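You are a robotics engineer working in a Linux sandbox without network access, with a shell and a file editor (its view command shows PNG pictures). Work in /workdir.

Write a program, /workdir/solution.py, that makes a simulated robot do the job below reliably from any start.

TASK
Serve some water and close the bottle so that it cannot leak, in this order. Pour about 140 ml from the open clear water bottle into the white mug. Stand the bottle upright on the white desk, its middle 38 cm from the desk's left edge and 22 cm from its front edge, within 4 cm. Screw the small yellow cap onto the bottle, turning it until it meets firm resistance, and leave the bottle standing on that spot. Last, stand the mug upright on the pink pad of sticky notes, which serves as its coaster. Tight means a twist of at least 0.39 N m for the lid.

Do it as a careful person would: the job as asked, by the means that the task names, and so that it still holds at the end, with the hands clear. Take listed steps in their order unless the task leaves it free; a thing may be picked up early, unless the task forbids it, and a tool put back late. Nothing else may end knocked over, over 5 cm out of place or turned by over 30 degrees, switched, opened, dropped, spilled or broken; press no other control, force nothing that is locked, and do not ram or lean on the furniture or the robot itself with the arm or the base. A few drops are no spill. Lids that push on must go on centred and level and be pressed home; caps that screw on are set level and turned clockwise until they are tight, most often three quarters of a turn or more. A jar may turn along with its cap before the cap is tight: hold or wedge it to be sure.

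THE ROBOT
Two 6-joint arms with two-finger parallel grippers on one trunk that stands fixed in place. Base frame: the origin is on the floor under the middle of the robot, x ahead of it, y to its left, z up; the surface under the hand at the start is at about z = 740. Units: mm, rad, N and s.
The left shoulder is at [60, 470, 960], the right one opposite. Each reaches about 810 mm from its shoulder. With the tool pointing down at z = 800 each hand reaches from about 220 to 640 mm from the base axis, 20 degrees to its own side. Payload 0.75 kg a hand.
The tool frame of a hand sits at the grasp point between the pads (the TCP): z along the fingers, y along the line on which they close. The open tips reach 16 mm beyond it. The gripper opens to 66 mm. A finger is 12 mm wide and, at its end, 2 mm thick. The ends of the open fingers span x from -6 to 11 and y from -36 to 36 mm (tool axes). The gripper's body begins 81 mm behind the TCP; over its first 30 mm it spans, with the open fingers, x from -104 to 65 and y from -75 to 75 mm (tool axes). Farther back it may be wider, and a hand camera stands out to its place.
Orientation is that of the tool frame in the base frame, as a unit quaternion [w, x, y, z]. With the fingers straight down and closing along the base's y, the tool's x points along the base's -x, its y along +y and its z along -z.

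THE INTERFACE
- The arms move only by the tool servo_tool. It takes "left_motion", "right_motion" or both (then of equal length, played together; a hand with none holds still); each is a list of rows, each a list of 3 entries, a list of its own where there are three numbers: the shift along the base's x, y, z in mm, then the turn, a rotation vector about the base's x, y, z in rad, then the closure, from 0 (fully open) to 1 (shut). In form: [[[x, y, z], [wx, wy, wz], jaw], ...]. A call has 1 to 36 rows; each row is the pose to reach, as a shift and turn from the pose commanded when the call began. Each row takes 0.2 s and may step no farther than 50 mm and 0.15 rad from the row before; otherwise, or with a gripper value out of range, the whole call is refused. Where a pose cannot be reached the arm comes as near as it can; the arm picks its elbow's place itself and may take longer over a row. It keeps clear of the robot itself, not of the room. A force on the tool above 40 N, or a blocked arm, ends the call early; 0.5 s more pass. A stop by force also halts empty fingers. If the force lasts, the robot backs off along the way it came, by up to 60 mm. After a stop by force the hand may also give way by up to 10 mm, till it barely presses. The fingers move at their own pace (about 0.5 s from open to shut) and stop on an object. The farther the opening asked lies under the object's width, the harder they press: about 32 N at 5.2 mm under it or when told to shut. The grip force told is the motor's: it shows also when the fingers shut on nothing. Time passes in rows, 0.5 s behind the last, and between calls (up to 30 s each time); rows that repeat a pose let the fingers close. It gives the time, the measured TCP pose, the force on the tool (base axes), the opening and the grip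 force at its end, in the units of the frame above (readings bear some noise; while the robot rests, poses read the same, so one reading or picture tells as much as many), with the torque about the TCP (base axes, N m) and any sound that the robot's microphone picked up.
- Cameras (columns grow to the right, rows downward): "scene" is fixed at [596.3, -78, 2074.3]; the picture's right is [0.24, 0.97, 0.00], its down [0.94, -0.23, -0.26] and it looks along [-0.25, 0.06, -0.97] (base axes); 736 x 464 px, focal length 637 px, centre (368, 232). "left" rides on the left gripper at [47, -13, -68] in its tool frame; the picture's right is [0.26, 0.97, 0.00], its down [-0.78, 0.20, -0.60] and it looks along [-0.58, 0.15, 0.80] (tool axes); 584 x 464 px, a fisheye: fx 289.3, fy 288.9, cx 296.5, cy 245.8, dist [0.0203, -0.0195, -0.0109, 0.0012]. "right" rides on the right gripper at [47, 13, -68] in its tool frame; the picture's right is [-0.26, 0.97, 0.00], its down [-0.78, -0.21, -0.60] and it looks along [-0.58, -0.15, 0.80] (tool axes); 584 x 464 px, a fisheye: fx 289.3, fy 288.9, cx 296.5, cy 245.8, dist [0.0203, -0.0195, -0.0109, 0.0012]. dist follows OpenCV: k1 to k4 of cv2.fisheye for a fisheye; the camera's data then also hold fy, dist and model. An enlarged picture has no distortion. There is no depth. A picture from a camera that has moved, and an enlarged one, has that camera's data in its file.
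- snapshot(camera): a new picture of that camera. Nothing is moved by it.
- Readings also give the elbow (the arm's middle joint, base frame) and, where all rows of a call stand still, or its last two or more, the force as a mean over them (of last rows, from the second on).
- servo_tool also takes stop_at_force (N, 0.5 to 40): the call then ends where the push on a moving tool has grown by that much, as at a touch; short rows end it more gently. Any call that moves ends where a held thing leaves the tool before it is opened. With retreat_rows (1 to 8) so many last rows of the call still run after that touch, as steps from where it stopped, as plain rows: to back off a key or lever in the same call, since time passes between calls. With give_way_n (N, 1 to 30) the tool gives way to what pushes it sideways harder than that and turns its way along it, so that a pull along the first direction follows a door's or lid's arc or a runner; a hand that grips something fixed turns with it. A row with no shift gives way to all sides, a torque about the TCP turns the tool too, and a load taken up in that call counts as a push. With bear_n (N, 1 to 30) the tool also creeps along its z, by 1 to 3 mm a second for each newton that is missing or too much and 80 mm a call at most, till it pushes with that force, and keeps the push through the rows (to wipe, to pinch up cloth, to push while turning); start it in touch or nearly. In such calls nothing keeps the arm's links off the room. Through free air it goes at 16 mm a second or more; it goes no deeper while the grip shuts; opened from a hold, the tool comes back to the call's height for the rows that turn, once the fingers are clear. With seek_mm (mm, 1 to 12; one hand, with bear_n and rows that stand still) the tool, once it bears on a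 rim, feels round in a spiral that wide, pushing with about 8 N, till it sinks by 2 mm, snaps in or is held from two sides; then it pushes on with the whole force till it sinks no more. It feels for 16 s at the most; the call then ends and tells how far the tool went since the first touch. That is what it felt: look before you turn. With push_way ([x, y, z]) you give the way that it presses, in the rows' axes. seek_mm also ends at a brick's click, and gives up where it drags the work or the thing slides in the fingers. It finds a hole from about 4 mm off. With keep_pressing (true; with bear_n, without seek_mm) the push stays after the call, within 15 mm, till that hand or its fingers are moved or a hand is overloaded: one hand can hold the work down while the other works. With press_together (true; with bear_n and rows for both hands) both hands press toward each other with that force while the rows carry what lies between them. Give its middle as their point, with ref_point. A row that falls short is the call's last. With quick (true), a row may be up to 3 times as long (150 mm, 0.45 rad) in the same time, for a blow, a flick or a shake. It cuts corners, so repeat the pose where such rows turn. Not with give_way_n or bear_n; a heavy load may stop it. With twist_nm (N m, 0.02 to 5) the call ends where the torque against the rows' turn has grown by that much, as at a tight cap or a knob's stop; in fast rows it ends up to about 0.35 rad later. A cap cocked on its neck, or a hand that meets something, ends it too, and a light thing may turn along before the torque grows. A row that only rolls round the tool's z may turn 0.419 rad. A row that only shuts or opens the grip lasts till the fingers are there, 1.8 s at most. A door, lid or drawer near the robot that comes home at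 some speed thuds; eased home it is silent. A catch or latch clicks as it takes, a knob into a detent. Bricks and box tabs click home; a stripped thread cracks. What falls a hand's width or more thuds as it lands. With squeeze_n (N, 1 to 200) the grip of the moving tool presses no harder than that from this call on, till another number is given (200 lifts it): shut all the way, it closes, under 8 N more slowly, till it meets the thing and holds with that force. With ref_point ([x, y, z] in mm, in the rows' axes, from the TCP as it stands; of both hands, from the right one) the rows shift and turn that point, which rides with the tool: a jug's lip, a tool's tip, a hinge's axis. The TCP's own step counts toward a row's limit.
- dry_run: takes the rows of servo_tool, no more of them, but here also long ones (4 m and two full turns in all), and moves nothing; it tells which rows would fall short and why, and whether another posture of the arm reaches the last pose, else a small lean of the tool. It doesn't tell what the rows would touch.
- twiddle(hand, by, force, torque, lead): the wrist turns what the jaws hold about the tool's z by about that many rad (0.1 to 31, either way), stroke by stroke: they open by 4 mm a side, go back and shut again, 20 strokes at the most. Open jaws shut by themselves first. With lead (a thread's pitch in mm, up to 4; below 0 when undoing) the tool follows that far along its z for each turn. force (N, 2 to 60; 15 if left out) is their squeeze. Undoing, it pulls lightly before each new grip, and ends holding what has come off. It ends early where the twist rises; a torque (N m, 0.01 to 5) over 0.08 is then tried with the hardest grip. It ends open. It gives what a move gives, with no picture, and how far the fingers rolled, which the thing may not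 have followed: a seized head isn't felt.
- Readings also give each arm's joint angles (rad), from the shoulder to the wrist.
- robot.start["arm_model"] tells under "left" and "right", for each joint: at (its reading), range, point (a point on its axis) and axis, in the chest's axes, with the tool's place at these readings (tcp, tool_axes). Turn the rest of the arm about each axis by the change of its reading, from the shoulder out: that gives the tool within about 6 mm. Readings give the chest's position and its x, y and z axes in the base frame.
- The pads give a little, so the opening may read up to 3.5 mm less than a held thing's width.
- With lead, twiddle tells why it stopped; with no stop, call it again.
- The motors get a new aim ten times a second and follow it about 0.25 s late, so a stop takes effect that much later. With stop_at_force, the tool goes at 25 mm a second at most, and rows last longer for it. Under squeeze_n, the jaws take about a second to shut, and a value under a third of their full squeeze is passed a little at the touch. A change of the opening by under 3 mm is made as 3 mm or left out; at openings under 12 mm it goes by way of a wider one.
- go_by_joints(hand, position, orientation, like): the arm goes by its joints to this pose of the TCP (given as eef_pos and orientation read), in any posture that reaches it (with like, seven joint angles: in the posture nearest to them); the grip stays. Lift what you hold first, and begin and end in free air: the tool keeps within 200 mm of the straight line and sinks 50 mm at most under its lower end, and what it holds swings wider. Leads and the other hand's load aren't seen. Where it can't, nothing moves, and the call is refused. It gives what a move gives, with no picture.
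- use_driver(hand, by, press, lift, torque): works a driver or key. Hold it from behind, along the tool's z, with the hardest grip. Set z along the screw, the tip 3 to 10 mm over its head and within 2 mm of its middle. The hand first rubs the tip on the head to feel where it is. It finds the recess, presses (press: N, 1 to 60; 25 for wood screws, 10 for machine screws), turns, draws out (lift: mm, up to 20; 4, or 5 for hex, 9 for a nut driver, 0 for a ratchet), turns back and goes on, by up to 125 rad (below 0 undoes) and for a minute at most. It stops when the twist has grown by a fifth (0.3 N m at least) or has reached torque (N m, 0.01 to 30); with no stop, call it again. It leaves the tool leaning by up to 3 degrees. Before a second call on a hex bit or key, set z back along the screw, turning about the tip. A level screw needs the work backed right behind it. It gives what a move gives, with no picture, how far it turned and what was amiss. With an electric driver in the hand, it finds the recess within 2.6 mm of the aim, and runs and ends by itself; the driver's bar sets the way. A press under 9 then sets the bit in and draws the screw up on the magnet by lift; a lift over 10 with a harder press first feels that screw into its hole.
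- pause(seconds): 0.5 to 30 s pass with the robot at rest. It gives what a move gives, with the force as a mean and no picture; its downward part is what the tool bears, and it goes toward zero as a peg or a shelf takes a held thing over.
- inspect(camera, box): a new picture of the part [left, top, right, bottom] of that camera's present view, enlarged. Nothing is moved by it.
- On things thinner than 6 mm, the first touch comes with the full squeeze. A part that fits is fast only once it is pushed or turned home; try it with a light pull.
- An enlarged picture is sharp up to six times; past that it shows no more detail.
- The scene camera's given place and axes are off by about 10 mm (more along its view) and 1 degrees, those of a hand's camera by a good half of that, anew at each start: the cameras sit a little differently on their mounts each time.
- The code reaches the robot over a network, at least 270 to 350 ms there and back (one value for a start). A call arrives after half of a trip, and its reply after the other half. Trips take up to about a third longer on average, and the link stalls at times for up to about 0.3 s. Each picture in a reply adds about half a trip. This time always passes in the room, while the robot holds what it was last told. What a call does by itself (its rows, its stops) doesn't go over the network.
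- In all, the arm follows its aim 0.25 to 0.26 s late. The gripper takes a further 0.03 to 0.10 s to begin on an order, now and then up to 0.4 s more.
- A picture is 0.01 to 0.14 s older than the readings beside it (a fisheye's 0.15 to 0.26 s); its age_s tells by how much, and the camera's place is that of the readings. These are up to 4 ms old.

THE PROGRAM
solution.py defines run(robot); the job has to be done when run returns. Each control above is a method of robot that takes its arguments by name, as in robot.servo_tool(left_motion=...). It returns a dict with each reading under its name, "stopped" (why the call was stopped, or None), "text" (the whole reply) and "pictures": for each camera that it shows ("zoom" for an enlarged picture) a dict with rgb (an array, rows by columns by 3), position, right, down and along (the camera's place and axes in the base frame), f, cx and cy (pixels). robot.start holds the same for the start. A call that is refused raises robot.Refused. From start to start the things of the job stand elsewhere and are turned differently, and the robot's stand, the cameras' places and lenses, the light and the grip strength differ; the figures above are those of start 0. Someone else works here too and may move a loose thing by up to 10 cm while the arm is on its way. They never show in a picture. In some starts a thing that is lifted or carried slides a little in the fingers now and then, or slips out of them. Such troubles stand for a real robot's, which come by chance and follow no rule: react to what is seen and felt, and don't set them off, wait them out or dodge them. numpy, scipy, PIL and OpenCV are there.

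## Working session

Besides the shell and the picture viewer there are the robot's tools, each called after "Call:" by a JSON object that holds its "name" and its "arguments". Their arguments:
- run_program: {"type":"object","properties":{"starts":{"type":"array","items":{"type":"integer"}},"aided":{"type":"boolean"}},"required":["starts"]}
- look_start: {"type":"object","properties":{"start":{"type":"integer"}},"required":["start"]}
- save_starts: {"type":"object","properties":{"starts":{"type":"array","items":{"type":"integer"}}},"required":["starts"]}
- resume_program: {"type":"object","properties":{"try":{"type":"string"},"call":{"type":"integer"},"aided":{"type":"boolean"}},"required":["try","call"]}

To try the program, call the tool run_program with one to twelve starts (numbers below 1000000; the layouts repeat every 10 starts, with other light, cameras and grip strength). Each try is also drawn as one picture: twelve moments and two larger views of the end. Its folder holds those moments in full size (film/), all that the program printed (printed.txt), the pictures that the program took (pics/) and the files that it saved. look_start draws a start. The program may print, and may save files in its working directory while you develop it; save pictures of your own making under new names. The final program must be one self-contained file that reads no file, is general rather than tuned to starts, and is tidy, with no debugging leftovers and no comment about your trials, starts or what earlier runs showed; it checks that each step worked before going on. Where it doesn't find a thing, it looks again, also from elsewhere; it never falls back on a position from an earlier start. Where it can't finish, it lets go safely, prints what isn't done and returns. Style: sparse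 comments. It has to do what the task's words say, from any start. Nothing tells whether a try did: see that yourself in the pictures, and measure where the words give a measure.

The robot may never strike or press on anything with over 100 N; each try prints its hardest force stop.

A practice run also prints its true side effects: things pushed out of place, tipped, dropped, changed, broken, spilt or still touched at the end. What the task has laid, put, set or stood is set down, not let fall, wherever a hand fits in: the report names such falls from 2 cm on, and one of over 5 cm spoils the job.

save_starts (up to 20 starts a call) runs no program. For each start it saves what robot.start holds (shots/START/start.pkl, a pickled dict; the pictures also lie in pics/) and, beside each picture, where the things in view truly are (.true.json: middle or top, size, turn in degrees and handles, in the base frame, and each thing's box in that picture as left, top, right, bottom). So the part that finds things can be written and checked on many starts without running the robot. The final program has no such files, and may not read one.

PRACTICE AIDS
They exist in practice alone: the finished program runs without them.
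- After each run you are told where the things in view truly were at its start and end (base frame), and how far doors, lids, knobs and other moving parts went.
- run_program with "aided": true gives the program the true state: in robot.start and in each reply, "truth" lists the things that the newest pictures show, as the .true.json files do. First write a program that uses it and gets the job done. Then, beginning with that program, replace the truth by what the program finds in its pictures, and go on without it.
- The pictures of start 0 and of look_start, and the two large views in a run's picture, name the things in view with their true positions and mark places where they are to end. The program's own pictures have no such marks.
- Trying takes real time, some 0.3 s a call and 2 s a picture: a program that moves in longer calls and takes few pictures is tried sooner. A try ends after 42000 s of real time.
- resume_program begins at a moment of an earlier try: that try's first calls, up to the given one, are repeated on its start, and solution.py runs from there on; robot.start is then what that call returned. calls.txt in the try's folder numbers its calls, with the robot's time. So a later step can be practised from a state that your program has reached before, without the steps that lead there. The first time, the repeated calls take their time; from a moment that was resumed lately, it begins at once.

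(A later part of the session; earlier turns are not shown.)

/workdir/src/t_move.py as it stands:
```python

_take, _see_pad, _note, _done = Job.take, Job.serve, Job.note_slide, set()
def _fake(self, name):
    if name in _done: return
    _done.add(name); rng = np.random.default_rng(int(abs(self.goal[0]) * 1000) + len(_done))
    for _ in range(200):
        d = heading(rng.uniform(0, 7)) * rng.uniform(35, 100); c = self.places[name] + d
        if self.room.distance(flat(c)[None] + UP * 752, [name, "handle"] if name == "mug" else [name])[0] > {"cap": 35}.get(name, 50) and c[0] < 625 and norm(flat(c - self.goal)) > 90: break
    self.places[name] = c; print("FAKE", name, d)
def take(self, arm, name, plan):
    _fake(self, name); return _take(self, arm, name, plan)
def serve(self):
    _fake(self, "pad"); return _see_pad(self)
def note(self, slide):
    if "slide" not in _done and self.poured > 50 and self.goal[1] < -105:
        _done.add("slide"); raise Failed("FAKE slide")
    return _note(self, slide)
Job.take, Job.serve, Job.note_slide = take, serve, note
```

```bash
cd /workdir; sed -n 1,380p src/e_job.py
```

```text
# ---------------------------------------------------------------- the job

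WANTED = 140.0  # ml
FROM_FRONT, FROM_LEFT = 220.0, 380.0
TIGHT = 0.47  # N m: the 0.39 asked for and the wrist's own friction
SEATED = 14.6  # from the ring's middle to that of a cap that is set on, and to the lip
GRIP_HEIGHT = 80
TILTS = np.arange(0, 106, 15)
TRIES = 6
# The squeeze, the least and the most opening that mean a hold, and the weight in kg.
PICKS = {"bottle": (19, 44, 63, 0.3), "mug": (32, 0.6, 13, 0.42), "cap": (32, 27, 35, 0.0)}


def best(options, what):
    """Picks from (margin, penalty, choice) options; the narrower a margin, the more each mm of it counts."""
    good = [o for o in options if o[0] > 3]
    if not good:
        raise Failed(f"there is no room {what}")
    return max(good, key=lambda o: 15 * math.log(o[0]) - o[1])[2]


def widest(options):
    return max(option[0] for option in options)


def turned(azimuth):
    return rot(UP, azimuth)


def side_grasp(height, pitch):
    return Grasp("bottle", UP * (height - RING.height), tool_axes(0, pitch * DEG), Arm.OPEN)


def cap_grasp(lean):
    R = tool_axes(0, (90 - lean) * DEG)
    return Grasp("cap", -R @ [lean / 8, 0, 11.2], R, 52)


def rim_grasps():
    return [Grasp("mug", (0, 37.4 * side, -25), tool_axes(0, pitch * DEG), 40) for pitch in (90, 75, 60) for side in (1, -1)]


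def pouring(grasp, rim, azimuth, tilt):
    """The tool's pose with the bottle tipped to its left and the lip coming down over the mug."""
    W = turned(azimuth) @ rot(X, -np.asarray(tilt) * DEG)
    back = 8 + 130 * np.maximum(1 - np.asarray(tilt) / 60, 0) ** 1.5
    high = 28 + 215 * np.maximum(1 - np.asarray(tilt) / 90, 0) ** 1.2
    lip = rim - times(back, heading(azimuth + math.pi / 2)) + times(high, UP)
    return grasp.tool(lip - apply(W, [0, 11, SEATED]), W)


class Job:
    def __init__(self, robot):
        self.room, readings = Room(), dict(robot.start)
        self.left, self.right = self.arms = [Arm(robot, readings, self.room, side) for side in ("left", "right")]
        self.left.other, self.right.other = self.right, self.left
        self.outlines = {"bottle": RING, "mug": RIM, "cap": CAP}
        self.places, self.goal, self.surveys = self.room.places, None, 0
        self.poured, self.tipping = 0.0, None

    # -- looking

    def park(self, arm):
        if norm(arm.pose()[0] - PARK[arm.side][:3]) > 20:
            arm.travel(*station(PARK[arm.side]))
        if arm.adrift:
            arm.anchor()

    def survey(self):
        """Looks round with both hands, from other places each time, and finds the things and the bottle's spot."""
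        shift, views = heading(2.5 * self.surveys) * 25 * bool(self.surveys), []
        self.surveys += 1
        for arm in self.arms:
            self.park(arm)
        for arm in self.arms[::-1]:
            own = []
            for p, R in map(station, SURVEY[arm.side]):
                with suppress(Failed):
                    arm.travel(p + shift, R)
                own.append(arm.look())
            self.park(arm)
            arm.lens, arm.fingers = own[0], finger_mask(own)
            for view in own:
                view.hidden = arm.fingers
            views += own
        calibrate(self.arms, views)
        middle, span, found = np.array([440, 20, self.room.desk]), (260, 330), {}
        for name, shape in self.outlines.items():
            found[name], score = shape.search(views, middle + UP * shape.height, span, 9)
            dbg(name, found[name], round(score, 2))
            if score < shape.clear:
                raise Failed(f"the {name} wasn't found")
        desk = np.mean([place[2] - self.outlines[name].height for name, place in found.items()]) - 1.5
        found["pad"] = find_pad(views, flat(middle) + UP * (desk + 10), span)
        if found["pad"] is None:
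            raise Failed("the pad wasn't found")
        corner, along_left, along_front = desk_corner(views, desk)
        self.room.desk, self.goal = desk, corner + FROM_FRONT * along_left + FROM_LEFT * along_front
        self.room.fill(clutter(views, corner, along_left, along_front, found.values()))
        self.places.update(found)
        self.see_handle(views)
        dbg("pad", found["pad"], "goal", self.goal)

    def see_handle(self, views):
        scores = handle_scores(views, self.places["mug"])
        self.room.handle = scores.argmax() * 5 * DEG if scores.max() > 0.2 else None
        dbg("handle", scores.max(), scores.argmax() * 5)

    def find(self, arm, name):
        """Looks for a thing that may not be where it was, from one place after another."""
        self.room.lost.add(name)
        views, old = [], self.places[name]
        for p, R in sorted(map(station, SURVEY[arm.side]), key=lambda pose: norm(pose[0] + pose[1][:, 2] * 150 - old)):
            with suppress(Failed):
                arm.travel(p, R)
                views.append(arm.look())
            if len(views) < 3:
                continue
            span = 45 + 30 * len(views)
            if name == "pad":
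                place = find_pad(views, old, span + 60)
            else:
                shape = self.outlines[name]
                place, score = shape.search(views, flat(old) + UP * (self.room.desk + shape.height + 4), span, 9)
                dbg("find", name, place, score)
                place = place if score > shape.clear else None
            if place is not None:
                self.places[name] = place
                self.room.lost.discard(name)
                if name == "mug":
                    self.see_handle(views)
                return
        raise Failed(f"the {name} wasn't found again")

    def still_there(self, arm, name):
        """Takes a close look at a thing, and looks for it if it has gone."""
        shape, span = (RING_SIDE, (40, 16, 7)) if name == "bottle" else (self.outlines[name], (16, 16, 0))
        old = self.places[name]
        view = arm.zoom(old, 1.5 * shape.radius + 18)
        place, score = shape.locate([view], old, span, turned(bearing(old - view.p)))
        shift = flat(place - old)
        dbg("look", arm.side, name, place, place - old, round(score, 2), name == "bottle")
        # An outline right where it is expected needn't be as clear.
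        if norm(shift) > 14 or score < shape.clear * min(0.3 + norm(shift) / 14, 1):
            self.find(arm, name)
            return False
        self.places[name] = old + shift
        if name == "mug" and self.room.handle is None:
            self.see_handle([view])
        return True

    # -- taking, carrying and setting down

    def radial(self, arm, place):
        return bearing(place - arm.chain.shoulder)

    def azimuth(self, arm, grasp):
        return bearing(grasp.thing(*arm.pose())[1][:, 0])

    def beneath(self, arm):
        """Where a held thing would stand if it went straight down."""
        return flat(arm.grasp.thing(*arm.pose())[0]) + UP * self.places[arm.grasp.name][2]

    def reach(self, arm, grasp, place, azimuths, ignore=()):
        """The margins for coming down to a thing at each of the azimuths."""
        return arm.margins(*grasp.approach(place, turned(azimuths)), ignore=[grasp.name, *ignore], opening=grasp.opening)

    def take(self, arm, name, plan):
        """Comes down on a thing, looking at it on the way, and grips it. The plan lists grasps and azimuths."""
        newtons, least, most, _ = PICKS[name]
        for _ in range(6):
            if name in self.room.lost:
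                self.find(arm, name)
            grasp, azimuth = best(plan(), f"to take the {name}")
            arm.jaw = 1 - grasp.opening / Arm.OPEN

            def stage(i):
                p, R = grasp.approach(self.places[name], turned(azimuth))
                return p[i], R[i]

            arm.travel(*stage(0))
            if not self.still_there(arm, name):
                continue
            arm.follow([stage(1)])
            if not self.still_there(arm, name):
                continue
            for i, step in ((2, 15), (4, 12)):
                arm.follow([stage(i)], step=step)
                arm.trim(stage(i)[0], within=1.2, tries=3)
            width = arm.shut(newtons)
            dbg("took", name, width, arm.pose()[0] - stage(4)[0], np.degrees(azimuth), grasp.R[2, 2])
            if least < width < most:
                return Grasp(name, grasp.offset + UP * (arm.pose()[0] - stage(4)[0]), grasp.R, grasp.opening)
            arm.open(grasp.opening)
            arm.follow([stage(1)])
        raise Failed(f"the {name} couldn't be gripped")

    def lift(self, arm, name, plan):
        if not arm.grasp:
            arm.grasp, arm.load = self.take(arm, name, plan), PICKS[name][3]
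            if name == "mug" and self.room.handle is not None:
                arm.grasp.handle = self.room.handle - self.azimuth(arm, arm.grasp)
            if name == "cap":
                self.back_out(arm, arm.grasp)
            else:
                arm.shift(UP * 25, step=10)
        self.check_hold(arm)

    def check_hold(self, arm):
        if arm.read("grip_width") < PICKS[arm.grasp.name][1]:
            raise Failed(f"the {arm.grasp.name} has slipped out")

    def carry(self, arm, ends, azimuths, margins, penalties):
        """Takes a held thing upright to the best of several ends, at their height if it can. Gives the end's index."""
        grasp, now = arm.grasp, self.azimuth(arm, arm.grasp)
        start, floor = grasp.thing(*arm.pose())[0], self.room.desk + self.outlines[grasp.name].height
        part, options = np.r_[np.linspace(0, 1, 12), 1], []
        for rise, extra in itertools.product((60, 125, 240), (0, -2 * math.pi, 2 * math.pi)):
            places = start + part[:, None] * (ends - start)[..., None, :]
            places[..., :-1, 2] = np.maximum(places[..., :-1, 2], floor + rise)
            swing = wrap(azimuths - now) + extra
            p, R = grasp.tool(places, turned(now + swing[:, None] * part))
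            options += zip(np.minimum(arm.margins(p, R, ignore=["pad"]), margins),
                           penalties + np.abs(floor + rise - ends[..., 2]) / 12 + np.abs(swing), zip(range(len(p)), p, R))
        i, p, R = best(options, f"to carry the {grasp.name}")
        arm.follow(list(zip(p, R)), step=16, turn=0.08)
        self.check_hold(arm)
        return i

    def set_down(self, arm, place, azimuth):
        """Lowers a held thing till it stands, and lets go."""
        grasp = arm.grasp
        p, R = grasp.tool(place, turned(azimuth))
        for i, rise in enumerate(np.arange(arm.pose()[0][2] - p[2] - 9, -25, -9)):
            before = arm.pose()[0][2]
            arm.follow([(p + UP * rise, R)], step=4, onward=i > 0)
            dbg("lowered", round(rise), arm.pose()[0] - p, np.degrees(log(arm.pose()[1] @ R.T)), arm.read("contact_force"))
            if i and before - arm.pose()[0][2] < 4.5:
                break
        else:
            raise Failed(f"the {grasp.name} found nothing to stand on")
        arm.load = 0.0
        arm.relax()
        self.places[grasp.name] = flat(grasp.thing(*arm.pose())[0]) + UP * place[2]
        if grasp.name == "mug":
            self.room.handle = None if grasp.handle is None else grasp.handle + azimuth
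        arm.open(grasp.opening)
        self.back_out(arm, grasp)

    def put_down(self, arm, place, spread):
        """Sets a held thing down on a place or, for want of room, at some distance from it."""
        azimuths = np.arange(-180, 180, 5) * DEG
        for end in [place, *(place + circle(8) * spread)]:
            margins = self.reach(arm, arm.grasp, end, azimuths)
            if margins.max() > 3:
                break
        self.set_down(arm, end, azimuths[self.carry(arm, end + UP * 62, azimuths, margins, 0)])

    def back_out(self, arm, grasp):
        """Takes the hand away from a thing's place, the way that it comes to it."""
        p, R = arm.pose()
        if grasp.name == "bottle":
            p = p - flat(R[:, 2]) * 45 + UP * 45
            arm.follow([(p, R), (p + UP * 110, R)], step=15)
        else:
            arm.shift(UP * 70 if grasp.name == "mug" else -R[:, 2] * 140, step=13)

    def margin_if(self, name, place, *plans):
        """The narrowest margin of the plans if a thing stood at another place; the mug with its handle to the left."""
        now = self.places[name], self.room.handle
        self.places[name], self.room.handle = place, math.pi / 2 if name == "mug" else now[1]
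        margin = min(widest(plan()) for plan in plans)
        self.places[name], self.room.handle = now
        return margin

    def better_place(self, name, offset, *plans):
        """A free place for a thing, near an offset from the bottle's spot, that leaves room for the plans."""
        middle = flat(self.goal) + [*offset, self.room.desk + self.outlines[name].height + 1.5]
        cells = plan_cells(middle, 70, 35).reshape(-1, 3)
        free = self.room.distance(flat(cells) + UP * (self.room.desk + 10), [name] + ["handle"] * (name == "mug")) > 50
        cells = cells[free & (norm(flat(cells - self.spot())) > 90)]
        return best([(self.margin_if(name, c, *plans), norm(c - middle) / 30, c) for c in cells], f"for the {name}")

    def fetch(self, name, place, grasps):
        """Moves a thing that can't be taken as its job needs, with whichever hand and grasp has room."""
        azimuths = np.arange(-180, 180, 10) * DEG

        def plan(arm):
            options = []
            for rank, grasp in enumerate(grasps):
                there = self.reach(arm, grasp, place, azimuths).max()
                here = self.reach(arm, grasp, self.places[name], azimuths)
                options += [(min(m, there), rank, (grasp, a)) for m, a in zip(here, azimuths)]
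            return options

        arm = max(self.arms[::-1], key=lambda a: widest(plan(a)))
        self.lift(arm, name, lambda: plan(arm))
        self.put_down(arm, place, 20)
        self.still_there(arm, name)
        self.park(arm)

    # -- the mug

    def plan_mug(self, target):
        """A grasp on the rim, away from the handle, with which the mug can also be set down on the target."""
        arm, rim, options = self.left, self.places["mug"], []
        azimuths = np.arange(-180, 180, 10) * DEG
        for rank, grasp in enumerate(rim_grasps()):
            there = self.reach(arm, grasp, target, azimuths, ["handle", "pad", "other arm"]).max()
            here = self.reach(arm, grasp, rim, azimuths, ["other arm"] + ["handle"] * (self.room.handle is None))
            options += [(min(m, there), rank // 2 * 3.75 + abs(wrap(a - self.radial(arm, rim))), (grasp, a))
                        for m, a in zip(here, azimuths)]
        return options

    def lift_mug(self, target):
        plan = partial(self.plan_mug, target)
        self.park(self.right)
        if widest(plan()) < 4:
            self.fetch("mug", self.better_place("mug", (-50, 140), plan), rim_grasps())
        self.lift(self.left, "mug", plan)

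    def bring_mug(self, target, short=0, handle=None):
        """Carries the mug over a place, or so far short of it that the hand's camera sees the place."""
        arm, azimuths = self.left, np.arange(-180, 180, 10) * DEG
        ends = target + UP * 52 - short * apply(turned(azimuths), unit(flat(arm.grasp.offset)))
        there = np.maximum(self.reach(arm, arm.grasp, target, azimuths, ["pad"]), 4 if short else 0)
        off = np.abs(wrap(azimuths + arm.grasp.handle - handle)) if handle and arm.grasp.handle else 0 * azimuths
        return azimuths[self.carry(arm, ends, azimuths, there, 15 * off)]

    def see_pad(self):
        """Whether the pad lies where it did; if not, its place is brought up to date."""
        old = self.places["pad"]
        if not pad_shows(self.left.zoom(old, 75), old):
            dbg("pad None", old)
            self.find(self.right, "pad")
            self.park(self.right)
        return norm(self.places["pad"] - old) < 15

    def serve(self):
        arm, rise = self.left, UP * (RIM.height + 1.5)
        self.lift_mug(self.places["pad"] + rise)
        for _ in range(3):
            self.bring_mug(self.places["pad"] + rise, 97)
            if self.see_pad():
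                break
        azimuth = self.bring_mug(self.places["pad"] + rise)
        overhang = 0 if arm.grasp.handle is None else 6 * heading(azimuth + arm.grasp.handle)
        self.set_down(arm, self.places["pad"] + rise - overhang, azimuth)
        self.still_there(arm, "mug")
        bare = find_pad([arm.look()], self.places["pad"], 180)
        if bare is not None:
            self.places["pad"] = bare
        if norm(flat(self.places["mug"] - self.places["pad"])) > 20:
            raise Failed("the mug isn't on the pad")

    # -- pouring

    def spot(self):
        """Where the ring is to be: over the goal, or a little nearer if the cap would be hard to reach there."""
        way = flat(self.right.chain.shoulder - self.goal)
        return self.goal + unit(way) * np.clip(norm(way) - 523, 0, 23) + UP * (RING.height + 1.5)

    def off_spot(self):
        return "bottle" in self.room.lost or norm(flat(self.places["bottle"] - self.goal)) > 32

    def pour_options(self, grasp):
        """Points to pour onto and azimuths, with the margin and the penalty of each pair."""
        side, extra = choices(np.arange(-75, -5, 3) * DEG, (0, 10, 20))
        rims, azimuths = self.places["mug"] + times(extra, UP), self.radial(self.right, self.places["mug"]) + side
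        p, R = pouring(grasp, rims[:, None], azimuths[:, None], TILTS)
        margins = self.right.margins(p, R, grasp=grasp, opening=58, ignore=["mug", "other arm"])
        return rims, azimuths, margins, 0.8 * extra + 3 * np.abs(side + 0.7)

    def plan_bottle(self, ahead=True):
        """A grasp from the side with which the bottle can also be poured from and stood on its spot."""
        arm, options, sides = self.right, [], np.arange(-70, -5, 5) * DEG
        for pitch in (20, 15, 27):
            grasp, ring = side_grasp(GRIP_HEIGHT, pitch), self.places["bottle"]
```

```bash
cd /workdir; sed -n 381,740p src/e_job.py
```

```text
            later = self.reach(arm, grasp, self.spot(), self.radial(arm, self.spot()) + sides, ["other arm"]).max()
            if ahead:
                later = min(later, self.pour_options(grasp)[2].max())
            here = self.reach(arm, grasp, ring, self.radial(arm, ring) + sides, ["other arm"])
            options += [(min(m, later), abs(pitch - 20) / 2 + 5 * abs(side + 0.5),
                         (grasp, self.radial(arm, ring) + side)) for m, side in zip(here, sides)]
        return options

    def plan_view(self, target, way, pitches, other=None):
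        """A pose of the left hand whose camera looks at a point from about the given side."""
        arm = self.left
        azimuth, pitch, distance = choices(np.arange(-180, 180, 10) * DEG, pitches, (230, 270, 310))
        R = tool_axes(azimuth, pitch * DEG)
        p = arm.vantage(target, distance, R)
        off = np.abs(wrap(bearing(p + apply(R, arm.lens.mount[0]) - target) - way))
        margins = arm.margins(p[:, None], R[:, None], other=other) - 100 * (off > 100 * DEG)
        return best(zip(margins, 8 * off ** 2 + distance / 15 + abs(pitch - pitches[1]) / 3, zip(p, R)), "to look")

    def make_room(self):
        """Sets the bottle and the mug elsewhere if they stand where they can't be worked with."""
        if self.margin_if("mug", self.spot() + Y * 600, lambda: self.plan_bottle(False)) < 5.5:
            self.fetch("bottle", self.better_place("bottle", (90, 0), lambda: self.plan_bottle(False)),
                       [side_grasp(height, pitch) for height in (105, 80, 122) for pitch in (20, 35, 8)])
        plans = self.plan_bottle, lambda: self.plan_hold(self.spot())
        if min(widest(plan()) for plan in plans) < 5.5 or norm(flat(self.places["mug"] - self.spot())) < 90:
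            place = self.better_place("mug", (-50, 140), *plans)
            self.lift_mug(place)
            self.set_down(self.left, place, self.bring_mug(place, handle=math.pi / 2))
            self.still_there(self.left, "mug")
            self.park(self.left)
        if norm(flat(self.places["cap"] - self.spot())) < 70:
            self.free_cap()

    def note_slide(self, slide):
        """Takes into account how the bottle has moved in the fingers; too far, and it is to be gripped anew."""
        self.right.grasp.offset -= slide
        if RING.height + self.right.grasp.offset[2] > GRIP_HEIGHT + 30:
            raise Failed("the bottle has slid down in the fingers")

    def see_slide(self, way):
        """Looks at the lifted bottle from the side."""
        ring = self.right.grasp.thing(*self.right.pose())[0]
        self.left.travel(*self.plan_view(ring - UP * 30, way, (45, 55, 65)))
        view = self.left.zoom(ring - UP * 35, 75)
        seen, score = RING.locate([view], ring - UP * 35, (0, 18, 52), turned(bearing(ring - view.p)))
        dbg("slide", seen - ring, round(score, 2))
        if score < RING.clear:
            raise Failed("the bottle's neck can't be seen")
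        self.note_slide(UP * (seen - ring))

    def aim(self):
        """Brings the bottle next to the mug, and the left camera over the mug."""
        arm = self.right
        for _ in range(3):
            rims, azimuths, margins, penalties = self.pour_options(arm.grasp)
            i = self.carry(arm, arm.grasp.thing(*pouring(arm.grasp, rims, azimuths, 0))[0], azimuths, margins, penalties)
            extra, way = rims[i] - self.places["mug"], azimuths[i] + math.pi / 2
            self.see_slide(way)
            sweep = arm.balls(arm.chain.ik(*pouring(arm.grasp, rims[i], azimuths[i], TILTS))[0])
            self.left.travel(*self.plan_view(self.places["mug"] - UP * 15, way, (84, 90, 96), sweep))
            if self.still_there(self.left, "mug"):
                return self.places["mug"] + extra, azimuths[i]
            self.park(self.left)
        raise Failed("the mug doesn't stay in its place")

    def gauge(self):
        """The water in the mug in ml, as the left camera sees it; also follows the bottle's neck."""
        self.check_hold(self.right)
        old = self.places["mug"]
        ring, W = self.right.grasp.thing(*self.right.pose())
        view = self.left.zoom((2 * old + ring) / 3, 56 + norm(ring - old) / 2) if self.tipping else self.left.zoom(old, 62)
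        rim, score = RIM.locate([view], old, (10, 10, 0))
        if score < RIM.clear or norm(rim - old) > 8:
            self.untip()
            self.find(self.left, "mug")
            raise Failed("the mug has been moved")
        sideways = norm(np.cross(unit(ring - view.p), W[:, 2]))
        if self.tipping and sideways > 0.35:
            seen, clear = RING.locate([view], ring - W[:, 2] * 22, (14, 0, 44), W)
            dbg("  ring", (seen - ring) @ W, round(clear, 2), round(sideways, 2), self.right.grasp.offset)
            if clear > 0.33:
                self.note_slide((seen - ring) @ W * [0.6, 0, min(2 * sideways ** 2, 0.7)])
        depth, strength = water_line(view, RIM.locate([view], rim, (3, 3, 5))[0])
        dbg("gauge", rim, round(score, 2), depth, round(strength, 3), self.left.readings["time"])
        return 3.9 * (88 - depth) if strength > 0.014 else 0.0

    def tip(self, tilts, **options):
        grasp, (rim, azimuth, _) = self.right.grasp, self.tipping
        self.tipping = rim, azimuth, tilts[-1]
        self.right.follow([pouring(grasp, rim, azimuth, tilt) for tilt in tilts], **options)

    def untip(self):
        if self.tipping:
            self.tip(np.linspace(self.tipping[2], 0, 16)[1:], turn=0.13)
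            self.tipping = None

    def pour(self):
        """Tips the bottle by small steps, watching the water rise in the mug."""
        self.make_room()
        self.lift(self.right, "bottle", self.plan_bottle)
        rim, azimuth = self.aim()
        self.poured = max(self.poured, self.gauge())
        self.tipping, tilt = (rim, azimuth, 0), 45.0
        self.tip(np.linspace(0, tilt, 10))
        while self.poured < WANTED - 10 and tilt < 108:
            self.tip([tilt])
            while self.poured < WANTED - 8 and tilt < 108:
                tilt += np.clip((WANTED - self.poured) / 3.2, 3.5, 22) / np.interp(tilt, [50, 70, 78, 83], [5, 7, 15, 22])
                self.tip([tilt], onward=True)
                self.poured = max(self.poured, self.gauge())
                dbg("tilt", round(tilt, 1), self.poured, self.right.pose()[0] - self.right.chain.fk(self.right.goal)[0])
            self.tip([tilt - 7, tilt - 14], turn=0.13)
            self.right.load = 0.16
            self.right.call("pause", seconds=1.5)
            self.poured = self.gauge() or self.poured
        self.untip()
        print(f"The mug holds about {self.poured:.0f} ml.")

    def stand(self):
        arm = self.right
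        if arm.grasp or self.off_spot():
            self.park(self.left)
            self.lift(arm, "bottle", lambda: self.plan_bottle(False))
            self.put_down(arm, self.spot(), 9)
            self.still_there(arm, "bottle")
        if self.off_spot():
            raise Failed("the bottle isn't on its spot")

    # -- the cap

    def plan_stroke(self, grasp, ring):
        """The longest run of azimuths through which the hand can turn the cap, and the margins for setting it on."""
        arm = self.right
        azimuths = self.radial(arm, ring) + np.arange(165, -166, -5) * DEG
        W = turned(azimuths)[:, None]
        turning, setting = (
            arm.margins(*grasp.tool(ring + apply(W, places), W), ignore=["bottle", "other arm"], opening=46)
            for places in ([(0, 0, SEATED)], [(0, 0, 32), (24, 0, 32)]))
        runs = ndimage.label(turning > 12)[0]
        longest = (runs > 0) & (runs == np.bincount(runs, runs > 0).argmax())
        return azimuths[longest], setting[longest]

    def plan_turning(self, ring):
        """A grasp of the cap that leans no more than is needed for a good stroke over the bottle."""
        options = []
        for lean in (0, 6, 10, 14, 18, 22):
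            stroke, setting = self.plan_stroke(cap_grasp(lean), ring)
            options.append((min(setting.max(initial=0), len(stroke), 20), 0.3 * lean, cap_grasp(lean)))
        return best(options, "to turn the cap")

    def plan_hold(self, ring):
        """A grasp with which the left hand steadies the bottle under the turning right one."""
        turning = self.plan_turning(ring)
        stroke = self.plan_stroke(turning, ring)[0]
        sweep = self.right.chain.ik(*turning.tool(ring + UP * SEATED, turned(stroke[::6])))[0]
        other, options = self.right.balls(sweep, turning, 46), []
        azimuths = self.radial(self.left, ring) + np.arange(-80, 81, 5) * DEG
        for height, pitch in itertools.product((105, 122), (15, 8, 24)):
            grasp = side_grasp(height, pitch)
            p, R = grasp.tool(ring, turned(azimuths)[:, None])
            margins = np.minimum(self.reach(self.left, grasp, ring, azimuths, ["other arm"]),
                                 self.left.margins(p, R, ignore=["bottle"], other=other))
            options += [(m, abs(pitch - 15) / 3 + (height - 105) / 2, (grasp, a)) for m, a in zip(margins, azimuths)]
        return options

    def plan_cap(self):
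        arm, place, grasp = self.right, self.places["cap"], self.plan_turning(self.places["bottle"])
        sides = np.arange(-150, 151, 10) * DEG
        margins = self.reach(arm, grasp, place, self.radial(arm, place) + sides)
        return [(m, abs(side), (grasp, self.radial(arm, place) + side)) for m, side in zip(margins, sides)]

    def free_cap(self):
        now, self.places["bottle"] = self.places["bottle"], self.spot()
        try:
            place = self.better_place("cap", (-130, -40), self.plan_cap)
        finally:
            self.places["bottle"] = now
        self.fetch("cap", place, [cap_grasp(lean) for lean in (0, 15, -15, 28, -28, 40)])

    def align(self):
        """Sees the held cap and the bottle's ring in one picture, so that the camera's bias cancels."""
        arm, ring = self.right, self.places["bottle"]
        cap, W = arm.grasp.thing(*arm.pose())
        view = arm.zoom((cap + ring) / 2, 46)
        held, cap_score = CAP.locate([view], cap, (9, 4, 9), W)
        seen, ring_score = RING.locate([view], ring, (12, 12, 0))
        dbg("align", (held - cap) @ W, round(cap_score, 2), seen - ring, round(ring_score, 2))
        if cap_score < CAP.clear or norm(held - cap) > 11:
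            raise Failed("the cap has slid in the fingers")
        if ring_score < RING.clear:
            raise Failed("the bottle's neck can't be seen")
        # One picture tells depth poorly, and the neck hides the far half of the ring.
        held = CAP.locate([view], held - UP * np.clip((held - cap)[2] / 2, -2, 2), (3, 2, 0), W)[0]
        arm.grasp.offset -= (held - cap) @ W
        self.places["bottle"] = seen - W[:, 0] * 1.6

    def seat(self, azimuth):
        """Sets the cap level on the bottle's neck, feeling round if it stays on the lip."""
        arm = self.right

        def over(height, out=0):
            return arm.grasp.tool(self.places["bottle"] + UP * (SEATED + height) + heading(azimuth) * out, turned(azimuth))

        arm.travel(*arm.chain.fk(arm.chain.ik(*over(17, 24))[0] - np.eye(6)[1] * 0.08))
        for _ in range(3):
            arm.follow([over(17, 24)], step=10)
            self.align()
            with suppress(Failed):
                arm.follow([over(17), over(11)], step=4)
                arm.trim(over(11)[0], within=0.5)
                arm.shift(UP * (over(-3)[0] - arm.pose()[0]), step=2.5)
            dbg("pressed", arm.pose()[0] - over(0)[0], arm.read("contact_force"))
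            if norm(flat(arm.pose()[0] - over(0)[0])) < 4:
                if arm.pose()[0][2] > over(3.3)[0][2]:
                    arm.feel()
                    dbg("felt", arm.pose()[0] - over(0)[0], arm.readings["stopped"])
                break
            arm.shift(UP * (over(19)[0] - arm.pose()[0]), step=5)
        if arm.pose()[0][2] > over(3.3)[0][2]:
            raise Failed("the cap didn't go on the neck")

    def regrip(self, azimuths):
        """Lets go of the cap on the neck and goes round it, deeper if it had slid toward the fingertips."""
        arm, grasp = self.right, self.right.grasp
        arm.relax()
        place = grasp.thing(*arm.pose())[0]
        grasp.offset[2] = min(grasp.offset[2], 13.0)
        arm.open(46)
        with suppress(Failed):
            arm.follow([grasp.tool(place, turned(a)) for a in azimuths], turn=0.14)
        arm.grasp = grasp

    def twist(self):
        """The torque with which the cap resists."""
        along = self.right.told()[1][:, 2]
        return float(np.dot(self.right.read("torque"), along) / along[2])

    def screw(self, stroke):
        """Turns the cap clockwise, stroke by stroke, till it resists firmly."""
        arm, grasp, total, felt = self.right, self.right.grasp, 0.0, []
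        if grasp.offset[2] > 14.5:
            self.regrip([self.azimuth(arm, grasp)])
        for strokes in itertools.count():
            place = grasp.thing(*arm.pose())[0]
            start, angle, firm = stroke.mean() + wrap(self.azimuth(arm, grasp) - stroke.mean()), 0.0, bool(felt)
            arm.shut(PICKS["cap"][0])
            self.check_hold(arm)

            def at(degrees):
                return grasp.tool(place - UP * (1 + degrees / 120 + min(len(felt) / 3, 7)), turned(start - degrees * DEG))

            span, tight = (start - stroke[-1]) / DEG, False
            while angle < span - 1 and not tight:
                onward, angle = angle > 0, min(angle + (4 if firm else 60), span)
                stopped = arm.follow([at(angle)], turn=0.07, onward=onward, twist_nm=0.5 if firm else 0.18)
                if stopped:
                    angle += wrap(start - angle * DEG - self.azimuth(arm, grasp)) / DEG
                self.check_hold(arm)
                firm = bool(stopped) or self.twist() > 0.18
                if self.twist() > 0.3:
                    felt.append(self.twist())
                dbg("turn", round(total + angle), round(self.twist(), 2), stopped, arm.pose()[0] - at(angle)[0], self.left.read("torque"), self.left.read("grip_width"))
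                # The bottle may begin to turn along before the twist has its full reserve.
                tight = self.twist() > TIGHT + 0.08 or len(felt) > 8 and np.median(felt[-5:]) > TIGHT
                if len(felt) == 12:
                    self.left.shut(PICKS["bottle"][0] + 3)
            total += angle
            if tight and total > 100:
                return
            if tight or total > 900 or strokes > 12:
                arm.follow([at(degrees) for degrees in np.linspace(angle, 0, 20)], turn=0.1)
                raise Failed("the cap sits askew" if tight else "the cap doesn't get tight")
            self.regrip(stroke[::-1])

    def close(self):
        arm = self.right
        self.stand()
        if widest(self.plan_cap()) < 4:
            self.park(arm)
            self.free_cap()
        self.lift(arm, "cap", self.plan_cap)
        self.park(arm)
        self.take(self.left, "bottle", lambda: self.plan_hold(self.places["bottle"]))
        stroke, setting = self.plan_stroke(arm.grasp, self.places["bottle"])
        if self.off_spot() or len(stroke) < 10:
            raise Failed("the bottle has been moved")
        self.seat(stroke[np.argmax(setting > min(setting.max() - 2, 22))])
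        self.screw(stroke)
        self.outlines["bottle"], arm.grasp = CAPPED, None
        del self.places["cap"]

    # -- finishing

    def check_bottle(self):
        """Clears the hands and sees that the closed bottle stands on its spot."""
        self.recover()
        self.find(self.right, "bottle")
        self.stand()
        self.park(self.right)

    def recover(self, look_round=False):
        """Empties both hands and parks them, so that a step can begin afresh."""
        self.untip()
        if self.right.grasp and self.left.jaw == 1:
            with suppress(Failed):
                self.right.shift(UP * 20)
            self.park(self.right)
        for arm in sorted(self.arms, key=lambda a: (bool(a.grasp), a.jaw == 1, a is self.left)):
            name = arm.grasp and arm.grasp.name
            if name and arm.read("grip_width") > PICKS[name][1]:
                self.put_down(arm, self.places[name], 50)
            else:
                if name:
                    self.places[name] = self.beneath(arm)
                    self.room.lost.add(name)
                if name or arm.jaw == 1 or arm.pose()[0][2] < self.room.desk + 240:
                    arm.withdraw()
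            self.park(arm)
        for name in sorted(self.room.lost.union(self.places.keys() - {"pad"} if look_round else ())):
            arm = self.left if name == "mug" else self.right
            self.find(arm, name)
            self.park(arm)

    def let_go(self):
        """Sets what couldn't be taken back straight down, if the desk is free there."""
        for arm in self.arms:
            if arm.grasp and not self.tipping:
                self.check_hold(arm)
                place, azimuth = self.beneath(arm), self.azimuth(arm, arm.grasp)
                if self.reach(arm, arm.grasp, place, np.array([azimuth]))[0] > 0:
                    self.set_down(arm, place, azimuth)


def run(robot):
    job = Job(robot)
    steps = [("finding the things", job.survey), ("pouring", job.pour), ("standing the bottle", job.stand),
             ("closing the bottle", job.close), ("letting go of the bottle", job.check_bottle),
             ("standing the mug on the pad", job.serve), ("clearing the hands", job.check_bottle)]
    for i, (what, step) in enumerate(steps):
        for attempt in range(TRIES):
            try:
                dbg("==", what, job.left.readings["time"])
                if attempt:
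                    job.recover(look_round=attempt > 1)
                step()
                break
            except (Failed, robot.Refused) as trouble:
                print(f"Trouble while {what}: {trouble}")
        else:
            for ending in (job.recover, job.let_go, job.recover):
                with suppress(Failed, robot.Refused):
                    ending()
            print("Not done:", ", ".join(name for name, _ in steps[i:]))
            return
    print("Done.")
```

```bash
cd /workdir; src/mk.sh "a_geo.py b_arm.py c_cal.py d_see.py e_job.py devrec.py t_dev.py t_move.py"; wc solution.py; df -h /workdir | tail -1; cat /tmp/st.py | head -50
```

```text
 1562  9203 76961 solution.py
/dev/vda        252G  5.4G   76G   7% /
import sys,glob,re,numpy as np
for f in sorted(sum([glob.glob(f'/workdir/runs/{a}*/dbg.txt') for a in sys.argv[1:]],[])):
    L=open(f).read().replace('\n ',' ').split('\n'); o={}
    def add(k,v): o.setdefault(k,[]).append(float(v))
    pads=[];g=[];sl=[];tw=None;pr=[]
    for l in L:
        if m:=re.match(r'\[\d+\] (bottle|mug|cap) \[.*\] (\S+)',l): add('s'+m[1][0],m[2])
        if m:=re.match(r'\[\d+\] look \w+ (\w+) \[.*\] (\S+) (True|False)',l): add('l'+m[1][0],m[2])
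        if m:=re.match(r'\[\d+\] gauge \[.*\] (\S+) (\S+) (\S+)',l): add('g',m[1]); g.append((float(m[2]),float(m[3])))
        if m:=re.match(r'\[\d+\] handle (\S+)',l): add('h',m[1])
        if m:=re.match(r'\[\d+\] slide \[(.*)\] (\S+)',l): add('sl',m[2]); sl.append(round(float(m[1].split()[2])))
        if m:=re.match(r'\[\d+\] align \[.*?\] (\S+) \[.*\] (\S+)',l): add('ac',m[1]); add('ar',m[2])
        if m:=re.match(r'\[\d+\] turn (\d+) (\S+)',l): tw=m[1]+':'+m[2]
        if m:=re.match(r'\[\d+\] (pressed|felt) \[(.*?)\]',l): pr.append(m[1][0]+m[2].split()[2])
        if 'pad None' in l: pads.append('None')
    wet=[s for d,s in g if s>.014]; dry=[s for d,s in g if s<=.014]
    print(f.split('/')[3][4:],' '.join(f'{k}{min(v):.2f}' for k,v in o.items()),'dry',max(dry+[0]),'wet',min([s for d,s in g[-8:]]+[1]),'slide',sl,tw,pr,pads)
```

Call:
{"name": "run_program", "arguments": {"starts": [207,240,214,235], "aided": true}}

```text
start 207: the program ran to its end; ended at 609 s after 285 calls; force stops 6, the hardest at 40 N; side effects: none; picture: runs/039_start207/film.png
truly, at the start (base frame, mm): water bottle middle [561.0, -19.0, 846.0], turned 86.0 degrees; mug middle [332.0, 101.0, 787.0], turned -97.0 degrees; white desk top top [580.0, -550.0, 740.0], turned -90.0 degrees; sticky notes middle [498.0, 224.0, 745.0], turned -134.0 degrees; wax heater lid middle [346.0, -294.0, 847.0], turned -90.0 degrees; lid middle [300.0, -140.0, 746.0], turned -90.0 degrees; wax heater middle [346.0, -294.0, 783.0], turned -90.0 degrees; heater dial middle [312.0, -382.0, 786.0], turned to 0.0 degrees (shut 0.0, open 240.0); wax heater cord middle [431.0, -308.0, 747.0]; wax heater plug middle [506.0, -297.0, 760.0], turned -72.0 degrees
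truly, at the end (base frame, mm): water bottle middle [410.0, -84.0, 846.0], turned 52.0 degrees; mug middle [322.0, 108.0, 787.0], turned -141.0 degrees; white desk top top [580.0, -550.0, 740.0], turned -90.0 degrees; sticky notes middle [498.0, 224.0, 745.0], turned -134.0 degrees; wax heater lid middle [346.0, -294.0, 847.0], turned -90.0 degrees; heater dial middle [312.0, -382.0, 786.0], turned to 0.0 degrees (shut 0.0, open 240.0); wax heater middle [346.0, -294.0, 783.0], turned -90.0 degrees; lid middle [410.0, -84.0, 950.0], turned 175.0 degrees; bag of terminals middle [397.0, -636.0, 787.0], turned -90.0 degrees; wax heater cord middle [431.0, -308.0, 747.0]; wax heater plug middle [506.0, -297.0, 760.0], turned -72.0 degrees
truly, parts that move: heater dial turns from 0 (shut) to 240 (open) degrees: 0 at the start, 0 to 0 on the way, 0 at the end; carton flap turns from 0 (shut) to 170 (open) degrees: 26.9 at the start, 26.9 to 26.9 on the way, 26.9 at the end
FAKE bottle [39.45 13.03  0.  ]
The mug holds about 138 ml.
FAKE cap [28.34 26.98  0.  ]
Trouble while closing the bottle: there is no room to take the cap
FAKE pad [87.96 29.15  0.  ]
FAKE mug [-59.79 -66.46  -0.  ]
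Trouble while standing the mug on the pad: stopped in row 4 (left hand): the force on the tool passed its limit at 40 N (the readings are from after the stop); the commanded pose is now the measured one
Trouble while standing the mug on the pad: stopped in row 4 (left hand): the force on the tool passed its limit at 40 N (the readings are from after the stop); the commanded pose is now the measured one
Trouble while standing the mug on the pad: stopped in row 4 (left hand): the force on the tool passed its limit at 40 N (the readings are from after the stop); the commanded pose is now the measured one
Trouble while standing the mug on the pad: stopped in row 4 (left hand): the force on the tool passed its limit at 40 N (the readings are from after the stop); the commanded pose is now the measured one
Trouble while standing the mug on the pad: stopped in row 4 (left hand): the force on the tool passed its limit at 40 N (the readings are from after the stop); the commanded pose is now the measured one
Trouble while standing the mug on the pad: stopped in row 4 (left hand): the force on the tool passed its limit at 40 N (the readings are from after the stop); the commanded pose is now the measured one
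Not done: standing the mug on the pad, clearing the hands

start 240: the program ran to its end; ended at 629 s after 300 calls; force stops 0; side effects: none; picture: runs/039_start240/film.png
truly, at the start (base frame, mm): water bottle middle [574.0, -49.0, 846.0], turned 119.0 degrees; mug middle [430.0, 32.0, 787.0], turned -179.0 degrees; white desk top top [580.0, -550.0, 740.0], turned -90.0 degrees; sticky notes middle [283.0, 219.0, 745.0], turned 142.0 degrees; wax heater lid middle [346.0, -294.0, 847.0], turned -90.0 degrees; lid middle [300.0, -140.0, 746.0], turned -90.0 degrees; wax heater middle [346.0, -294.0, 783.0], turned -90.0 degrees; wax heater cord middle [431.0, -308.0, 747.0]; wax heater plug middle [506.0, -297.0, 760.0], turned -72.0 degrees; screw middle [542.0, 51.0, 742.0], turned -100.0 degrees; mouse middle [608.0, -226.0, 761.0], turned -82.0 degrees; round mouse mat middle [575.0, -273.0, 741.0], turned -90.0 degrees; screw middle [563.0, 48.0, 742.0], turned -95.0 degrees; mouse cord middle [630.0, -186.0, 752.0]; screw middle [575.0, 57.0, 742.0], turned -80.0 degrees; silver striped mouse middle [615.0, -303.0, 761.0], turned -76.0 degrees
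truly, at the end (base frame, mm): water bottle middle [419.0, -81.0, 846.0], turned 108.0 degrees; mug middle [274.0, 213.0, 797.0], turned -152.0 degrees; sticky notes middle [283.0, 219.0, 745.0], turned 142.0 degrees; wax heater lid middle [346.0, -294.0, 847.0], turned -90.0 degrees; heater dial middle [312.0, -382.0, 786.0], turned to 0.0 degrees (shut 0.0, open 240.0); wax heater middle [346.0, -294.0, 783.0], turned -90.0 degrees; lid middle [419.0, -81.0, 950.0], turned 132.0 degrees; wax heater cord middle [431.0, -308.0, 747.0]; bag of terminals middle [397.0, -636.0, 787.0], turned -90.0 degrees; wax heater plug middle [506.0, -297.0, 760.0], turned -72.0 degrees
truly, parts that move: heater dial turns from 0 (shut) to 240 (open) degrees: 0 at the start, 0 to 0 on the way, 0 at the end; carton flap turns from 0 (shut) to 170 (open) degrees: 26.9 at the start, 26.9 to 26.9 on the way, 26.9 at the end
FAKE bottle [-41.19 -80.82  -0.  ]
The mug holds about 142 ml.
FAKE cap [23.92 60.79  0.  ]
FAKE pad [-44.68   7.2    0.  ]
FAKE mug [14.52 68.67  0.  ]
Trouble while standing the mug on the pad: the pad wasn't found again
Done.

start 214: the program ran to its end; ended at 638 s after 306 calls; force stops 0; side effects: none; picture: runs/039_start214/film.png
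truly, at the start (base frame, mm): water bottle middle [606.0, -20.0, 846.0], turned 177.0 degrees; mug middle [388.0, 100.0, 787.0], turned -126.0 degrees; white desk top top [580.0, -500.0, 740.0], turned -90.0 degrees; sticky notes middle [330.0, 268.0, 745.0], turned 102.0 degrees; wax heater lid middle [346.0, -244.0, 847.0], turned -90.0 degrees; wax heater middle [346.0, -244.0, 783.0], turned -90.0 degrees; lid middle [300.0, -90.0, 746.0], turned -90.0 degrees; wax heater cord middle [431.0, -258.0, 747.0]; wax heater plug middle [507.0, -247.0, 760.0], turned -72.0 degrees; round mouse mat middle [575.0, -223.0, 741.0], turned -90.0 degrees; mouse middle [608.0, -176.0, 761.0], turned -82.0 degrees; mouse cord middle [630.0, -136.0, 752.0]; silver striped mouse middle [615.0, -253.0, 761.0], turned -76.0 degrees
truly, at the end (base frame, mm): water bottle middle [403.0, -45.0, 846.0], turned 154.0 degrees; mug middle [320.0, 268.0, 797.0], turned -156.0 degrees; white desk top top [580.0, -500.0, 740.0], turned -90.0 degrees; sticky notes middle [330.0, 268.0, 745.0], turned 102.0 degrees; wax heater lid middle [346.0, -244.0, 847.0], turned -90.0 degrees; heater dial middle [312.0, -332.0, 786.0], turned to 0.0 degrees (shut 0.0, open 240.0); bag of terminals middle [397.0, -586.0, 787.0], turned -90.0 degrees; wax heater middle [346.0, -244.0, 783.0], turned -90.0 degrees; lid middle [403.0, -45.0, 950.0], turned 125.0 degrees; wax heater cord middle [431.0, -258.0, 747.0]; wax heater plug middle [507.0, -247.0, 760.0], turned -72.0 degrees
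truly, parts that move: heater dial turns from 0 (shut) to 240 (open) degrees: 0 at the start, 0 to 0 on the way, 0 at the end; carton flap turns from 0 (shut) to 170 (open) degrees: 26.9 at the start, 26.9 to 26.9 on the way, 26.9 at the end
FAKE bottle [-81.71 -55.58  -0.  ]
The mug holds about 138 ml.
FAKE cap [-21.09 -29.35  -0.  ]
FAKE pad [64.42 26.14  0.  ]
FAKE mug [30.67 64.81  0.  ]
Trouble while standing the mug on the pad: the pad wasn't found again
Done.

start 235: the program ran to its end; ended at 551 s after 276 calls; force stops 0; side effects: none; picture: runs/039_start235/film.png
truly, at the start (base frame, mm): water bottle middle [582.0, -73.0, 846.0], turned -170.0 degrees; mug middle [396.0, 21.0, 787.0], turned -11.0 degrees; white desk top top [580.0, -550.0, 740.0], turned -90.0 degrees; sticky notes middle [416.0, 201.0, 745.0], turned -176.0 degrees; wax heater lid middle [346.0, -294.0, 847.0], turned -90.0 degrees; wax heater middle [346.0, -294.0, 783.0], turned -90.0 degrees; lid middle [300.0, -140.0, 746.0], turned -90.0 degrees; wax heater cord middle [431.0, -308.0, 747.0]; wax heater plug middle [506.0, -297.0, 760.0], turned -72.0 degrees; round mouse mat middle [575.0, -273.0, 741.0], turned -90.0 degrees; mouse middle [608.0, -226.0, 761.0], turned -82.0 degrees; silver striped mouse middle [615.0, -303.0, 761.0], turned -76.0 degrees; mouse cord middle [630.0, -186.0, 752.0]; screw middle [528.0, 55.0, 742.0], turned -83.0 degrees
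truly, at the end (base frame, mm): water bottle middle [419.0, -83.0, 846.0], turned -159.0 degrees; mug middle [423.0, 192.0, 797.0], turned -46.0 degrees; white desk top top [580.0, -550.0, 740.0], turned -90.0 degrees; sticky notes middle [416.0, 201.0, 745.0], turned -176.0 degrees; wax heater lid middle [346.0, -294.0, 847.0], turned -90.0 degrees; heater dial middle [312.0, -382.0, 786.0], turned to 0.0 degrees (shut 0.0, open 240.0); wax heater middle [346.0, -294.0, 783.0], turned -90.0 degrees; lid middle [419.0, -83.0, 950.0], turned 139.0 degrees; bag of terminals middle [397.0, -636.0, 787.0], turned -90.0 degrees; wax heater cord middle [431.0, -308.0, 747.0]; wax heater plug middle [506.0, -297.0, 760.0], turned -72.0 degrees
truly, parts that move: heater dial turns from 0 (shut) to 240 (open) degrees: 0 at the start, 0 to 0 on the way, 0 at the end; carton flap turns from 0 (shut) to 170 (open) degrees: 26.9 at the start, 26.9 to 26.9 on the way, 26.9 at the end
FAKE bottle [-66.27   8.84   0.  ]
The mug holds about 146 ml.
FAKE cap [-45.44 -73.02  -0.  ]
Trouble while closing the bottle: there is no room to take the cap
Trouble while closing the bottle: there is no room to take the cap
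FAKE pad [ 27.19 -52.93   0.  ]
FAKE mug [-62.8  -14.34  -0.  ]
Done.
```

```bash
cd /workdir; grep -n "standing the mug" -A45 runs/039_start207/dbg.txt | cut -c1-200 | head -90; cat /tmp/tr.py; ls runs/039_start207 runs/039_start207/film
```

```text
152:[235] == standing the mug on the pad 487.8
153-[235] FAKE pad [87.96 29.15  0.  ]
154-[235] FAKE mug [-59.79 -66.46  -0.  ]
155-[237] look left mug [273.51  70.55 836.82] [-2.24 16.74  0.  ] 0.03 False
156-[243] find mug [334.48 120.41 837.69] 0.4843119433874725
157-[243] handle 0.623383 265
158-[245] look left mug [335.24 119.38 837.69] [ 0.75 -1.04  0.  ] 0.69 False
159-[247] look left mug [334.26 119.83 837.69] [-0.98  0.45  0.  ] 0.34 False
160-[250] took mug 4.2 [-1.31  0.72 -0.94] -140.0 -1.0
161-[253] pad None [583.96 253.15 750.67]
162:[262] Trouble while standing the mug on the pad: stopped in row 4 (left hand): the force on the tool passed its limit at 40 N (the readings are from after the stop); the commanded pose is now the 
163:[262] == standing the mug on the pad 562.2
164:[264] Trouble while standing the mug on the pad: stopped in row 4 (left hand): the force on the tool passed its limit at 40 N (the readings are from after the stop); the commanded pose is now the 
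165:[264] == standing the mug on the pad 565.0
166:[266] Trouble while standing the mug on the pad: stopped in row 4 (left hand): the force on the tool passed its limit at 40 N (the readings are from after the stop); the commanded pose is now the 
167:[266] == standing the mug on the pad 567.8
168:[268] Trouble while standing the mug on the pad: stopped in row 4 (left hand): the force on the tool passed its limit at 40 N (the readings are from after the stop); the commanded pose is now the 
169:[268] == standing the mug on the pad 570.6
170:[270] Trouble while standing the mug on the pad: stopped in row 4 (left hand): the force on the tool passed its limit at 40 N (the readings are from after the stop); the commanded pose is now the 
171:[270] == standing the mug on the pad 573.4
172:[272] Trouble while standing the mug on the pad: stopped in row 4 (left hand): the force on the tool passed its limit at 40 N (the readings are from after the stop); the commanded pose is now the 
173-[275] lowered 39 [-2.94  1.4  27.95] [0.62 1.29 0.27] [1.6, -0.8, 3.2]
174-[276] lowered 30 [-2.04  0.36 18.26] [0.61 1.19 0.26] [2.7, -2.2, 2.8]
175-[277] lowered 21 [-2.25  0.82  9.95] [0.47 1.09 0.25] [2.0, -3.0, 2.5]
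176-[278] lowered 12 [-2.36  1.08  0.86] [0.72 1.31 0.24] [0.2, -1.2, 1.5]
177-[279] lowered 3 [-1.54  0.17 -0.04] [0.66 0.62 0.12] [2.4, 0.8, 23.2]
178:[285] Not done: standing the mug on the pad, clearing the hands
import sys; sys.path.insert(0,'/workdir/src')
from vw import *
d=loadrun(sys.argv[1]); name=sys.argv[2]; side=sys.argv[3]; a,b=int(sys.argv[4]),int(sys.argv[5])
ch=Chain(d['start'],side); err=d['err'][side]; last=None
for n,(c,kw,r) in enumerate(d['rec']):
    if side+'_eef_pos' in r: last=r
    if not a<=n+1<=b: continue
    w,x,y,z=last[side+'_orientation']; p,R=ch.fk(ch.ik(np.array(last[side+'_eef_pos']),Rotation.from_quat([x,y,z,w]).as_matrix())[0]+err[:6])
    t=[x for x in r.get('truth',[]) if x['name']==name]
    extra=[l for l in r.get('text','').split('\n') if not l.startswith(('left','right','chest','time')) and c=='servo_tool']
    print(n+1,c,len(kw.get(side+'_motion',[])),last['time'],p.round(),last[side+'_grip_width'],(t[0]['centre'],t[0]['yaw'],t[0]['tilt'],R.T@(t[0]['centre']-p)) if t else '',extra or '')
runs/039_start207:
calls.txt
dbg.txt
film
film.png
full.pkl
pics
printed.txt
rec.pkl
solution.py

runs/039_start207/film:
00_0s.png
01_28s.png
02_60s.png
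03_89s.png
04_140s.png
05_176s.png
06_206s.png
07_261s.png
08_323s.png
09_408s.png
10_510s.png
11_609s.png
```

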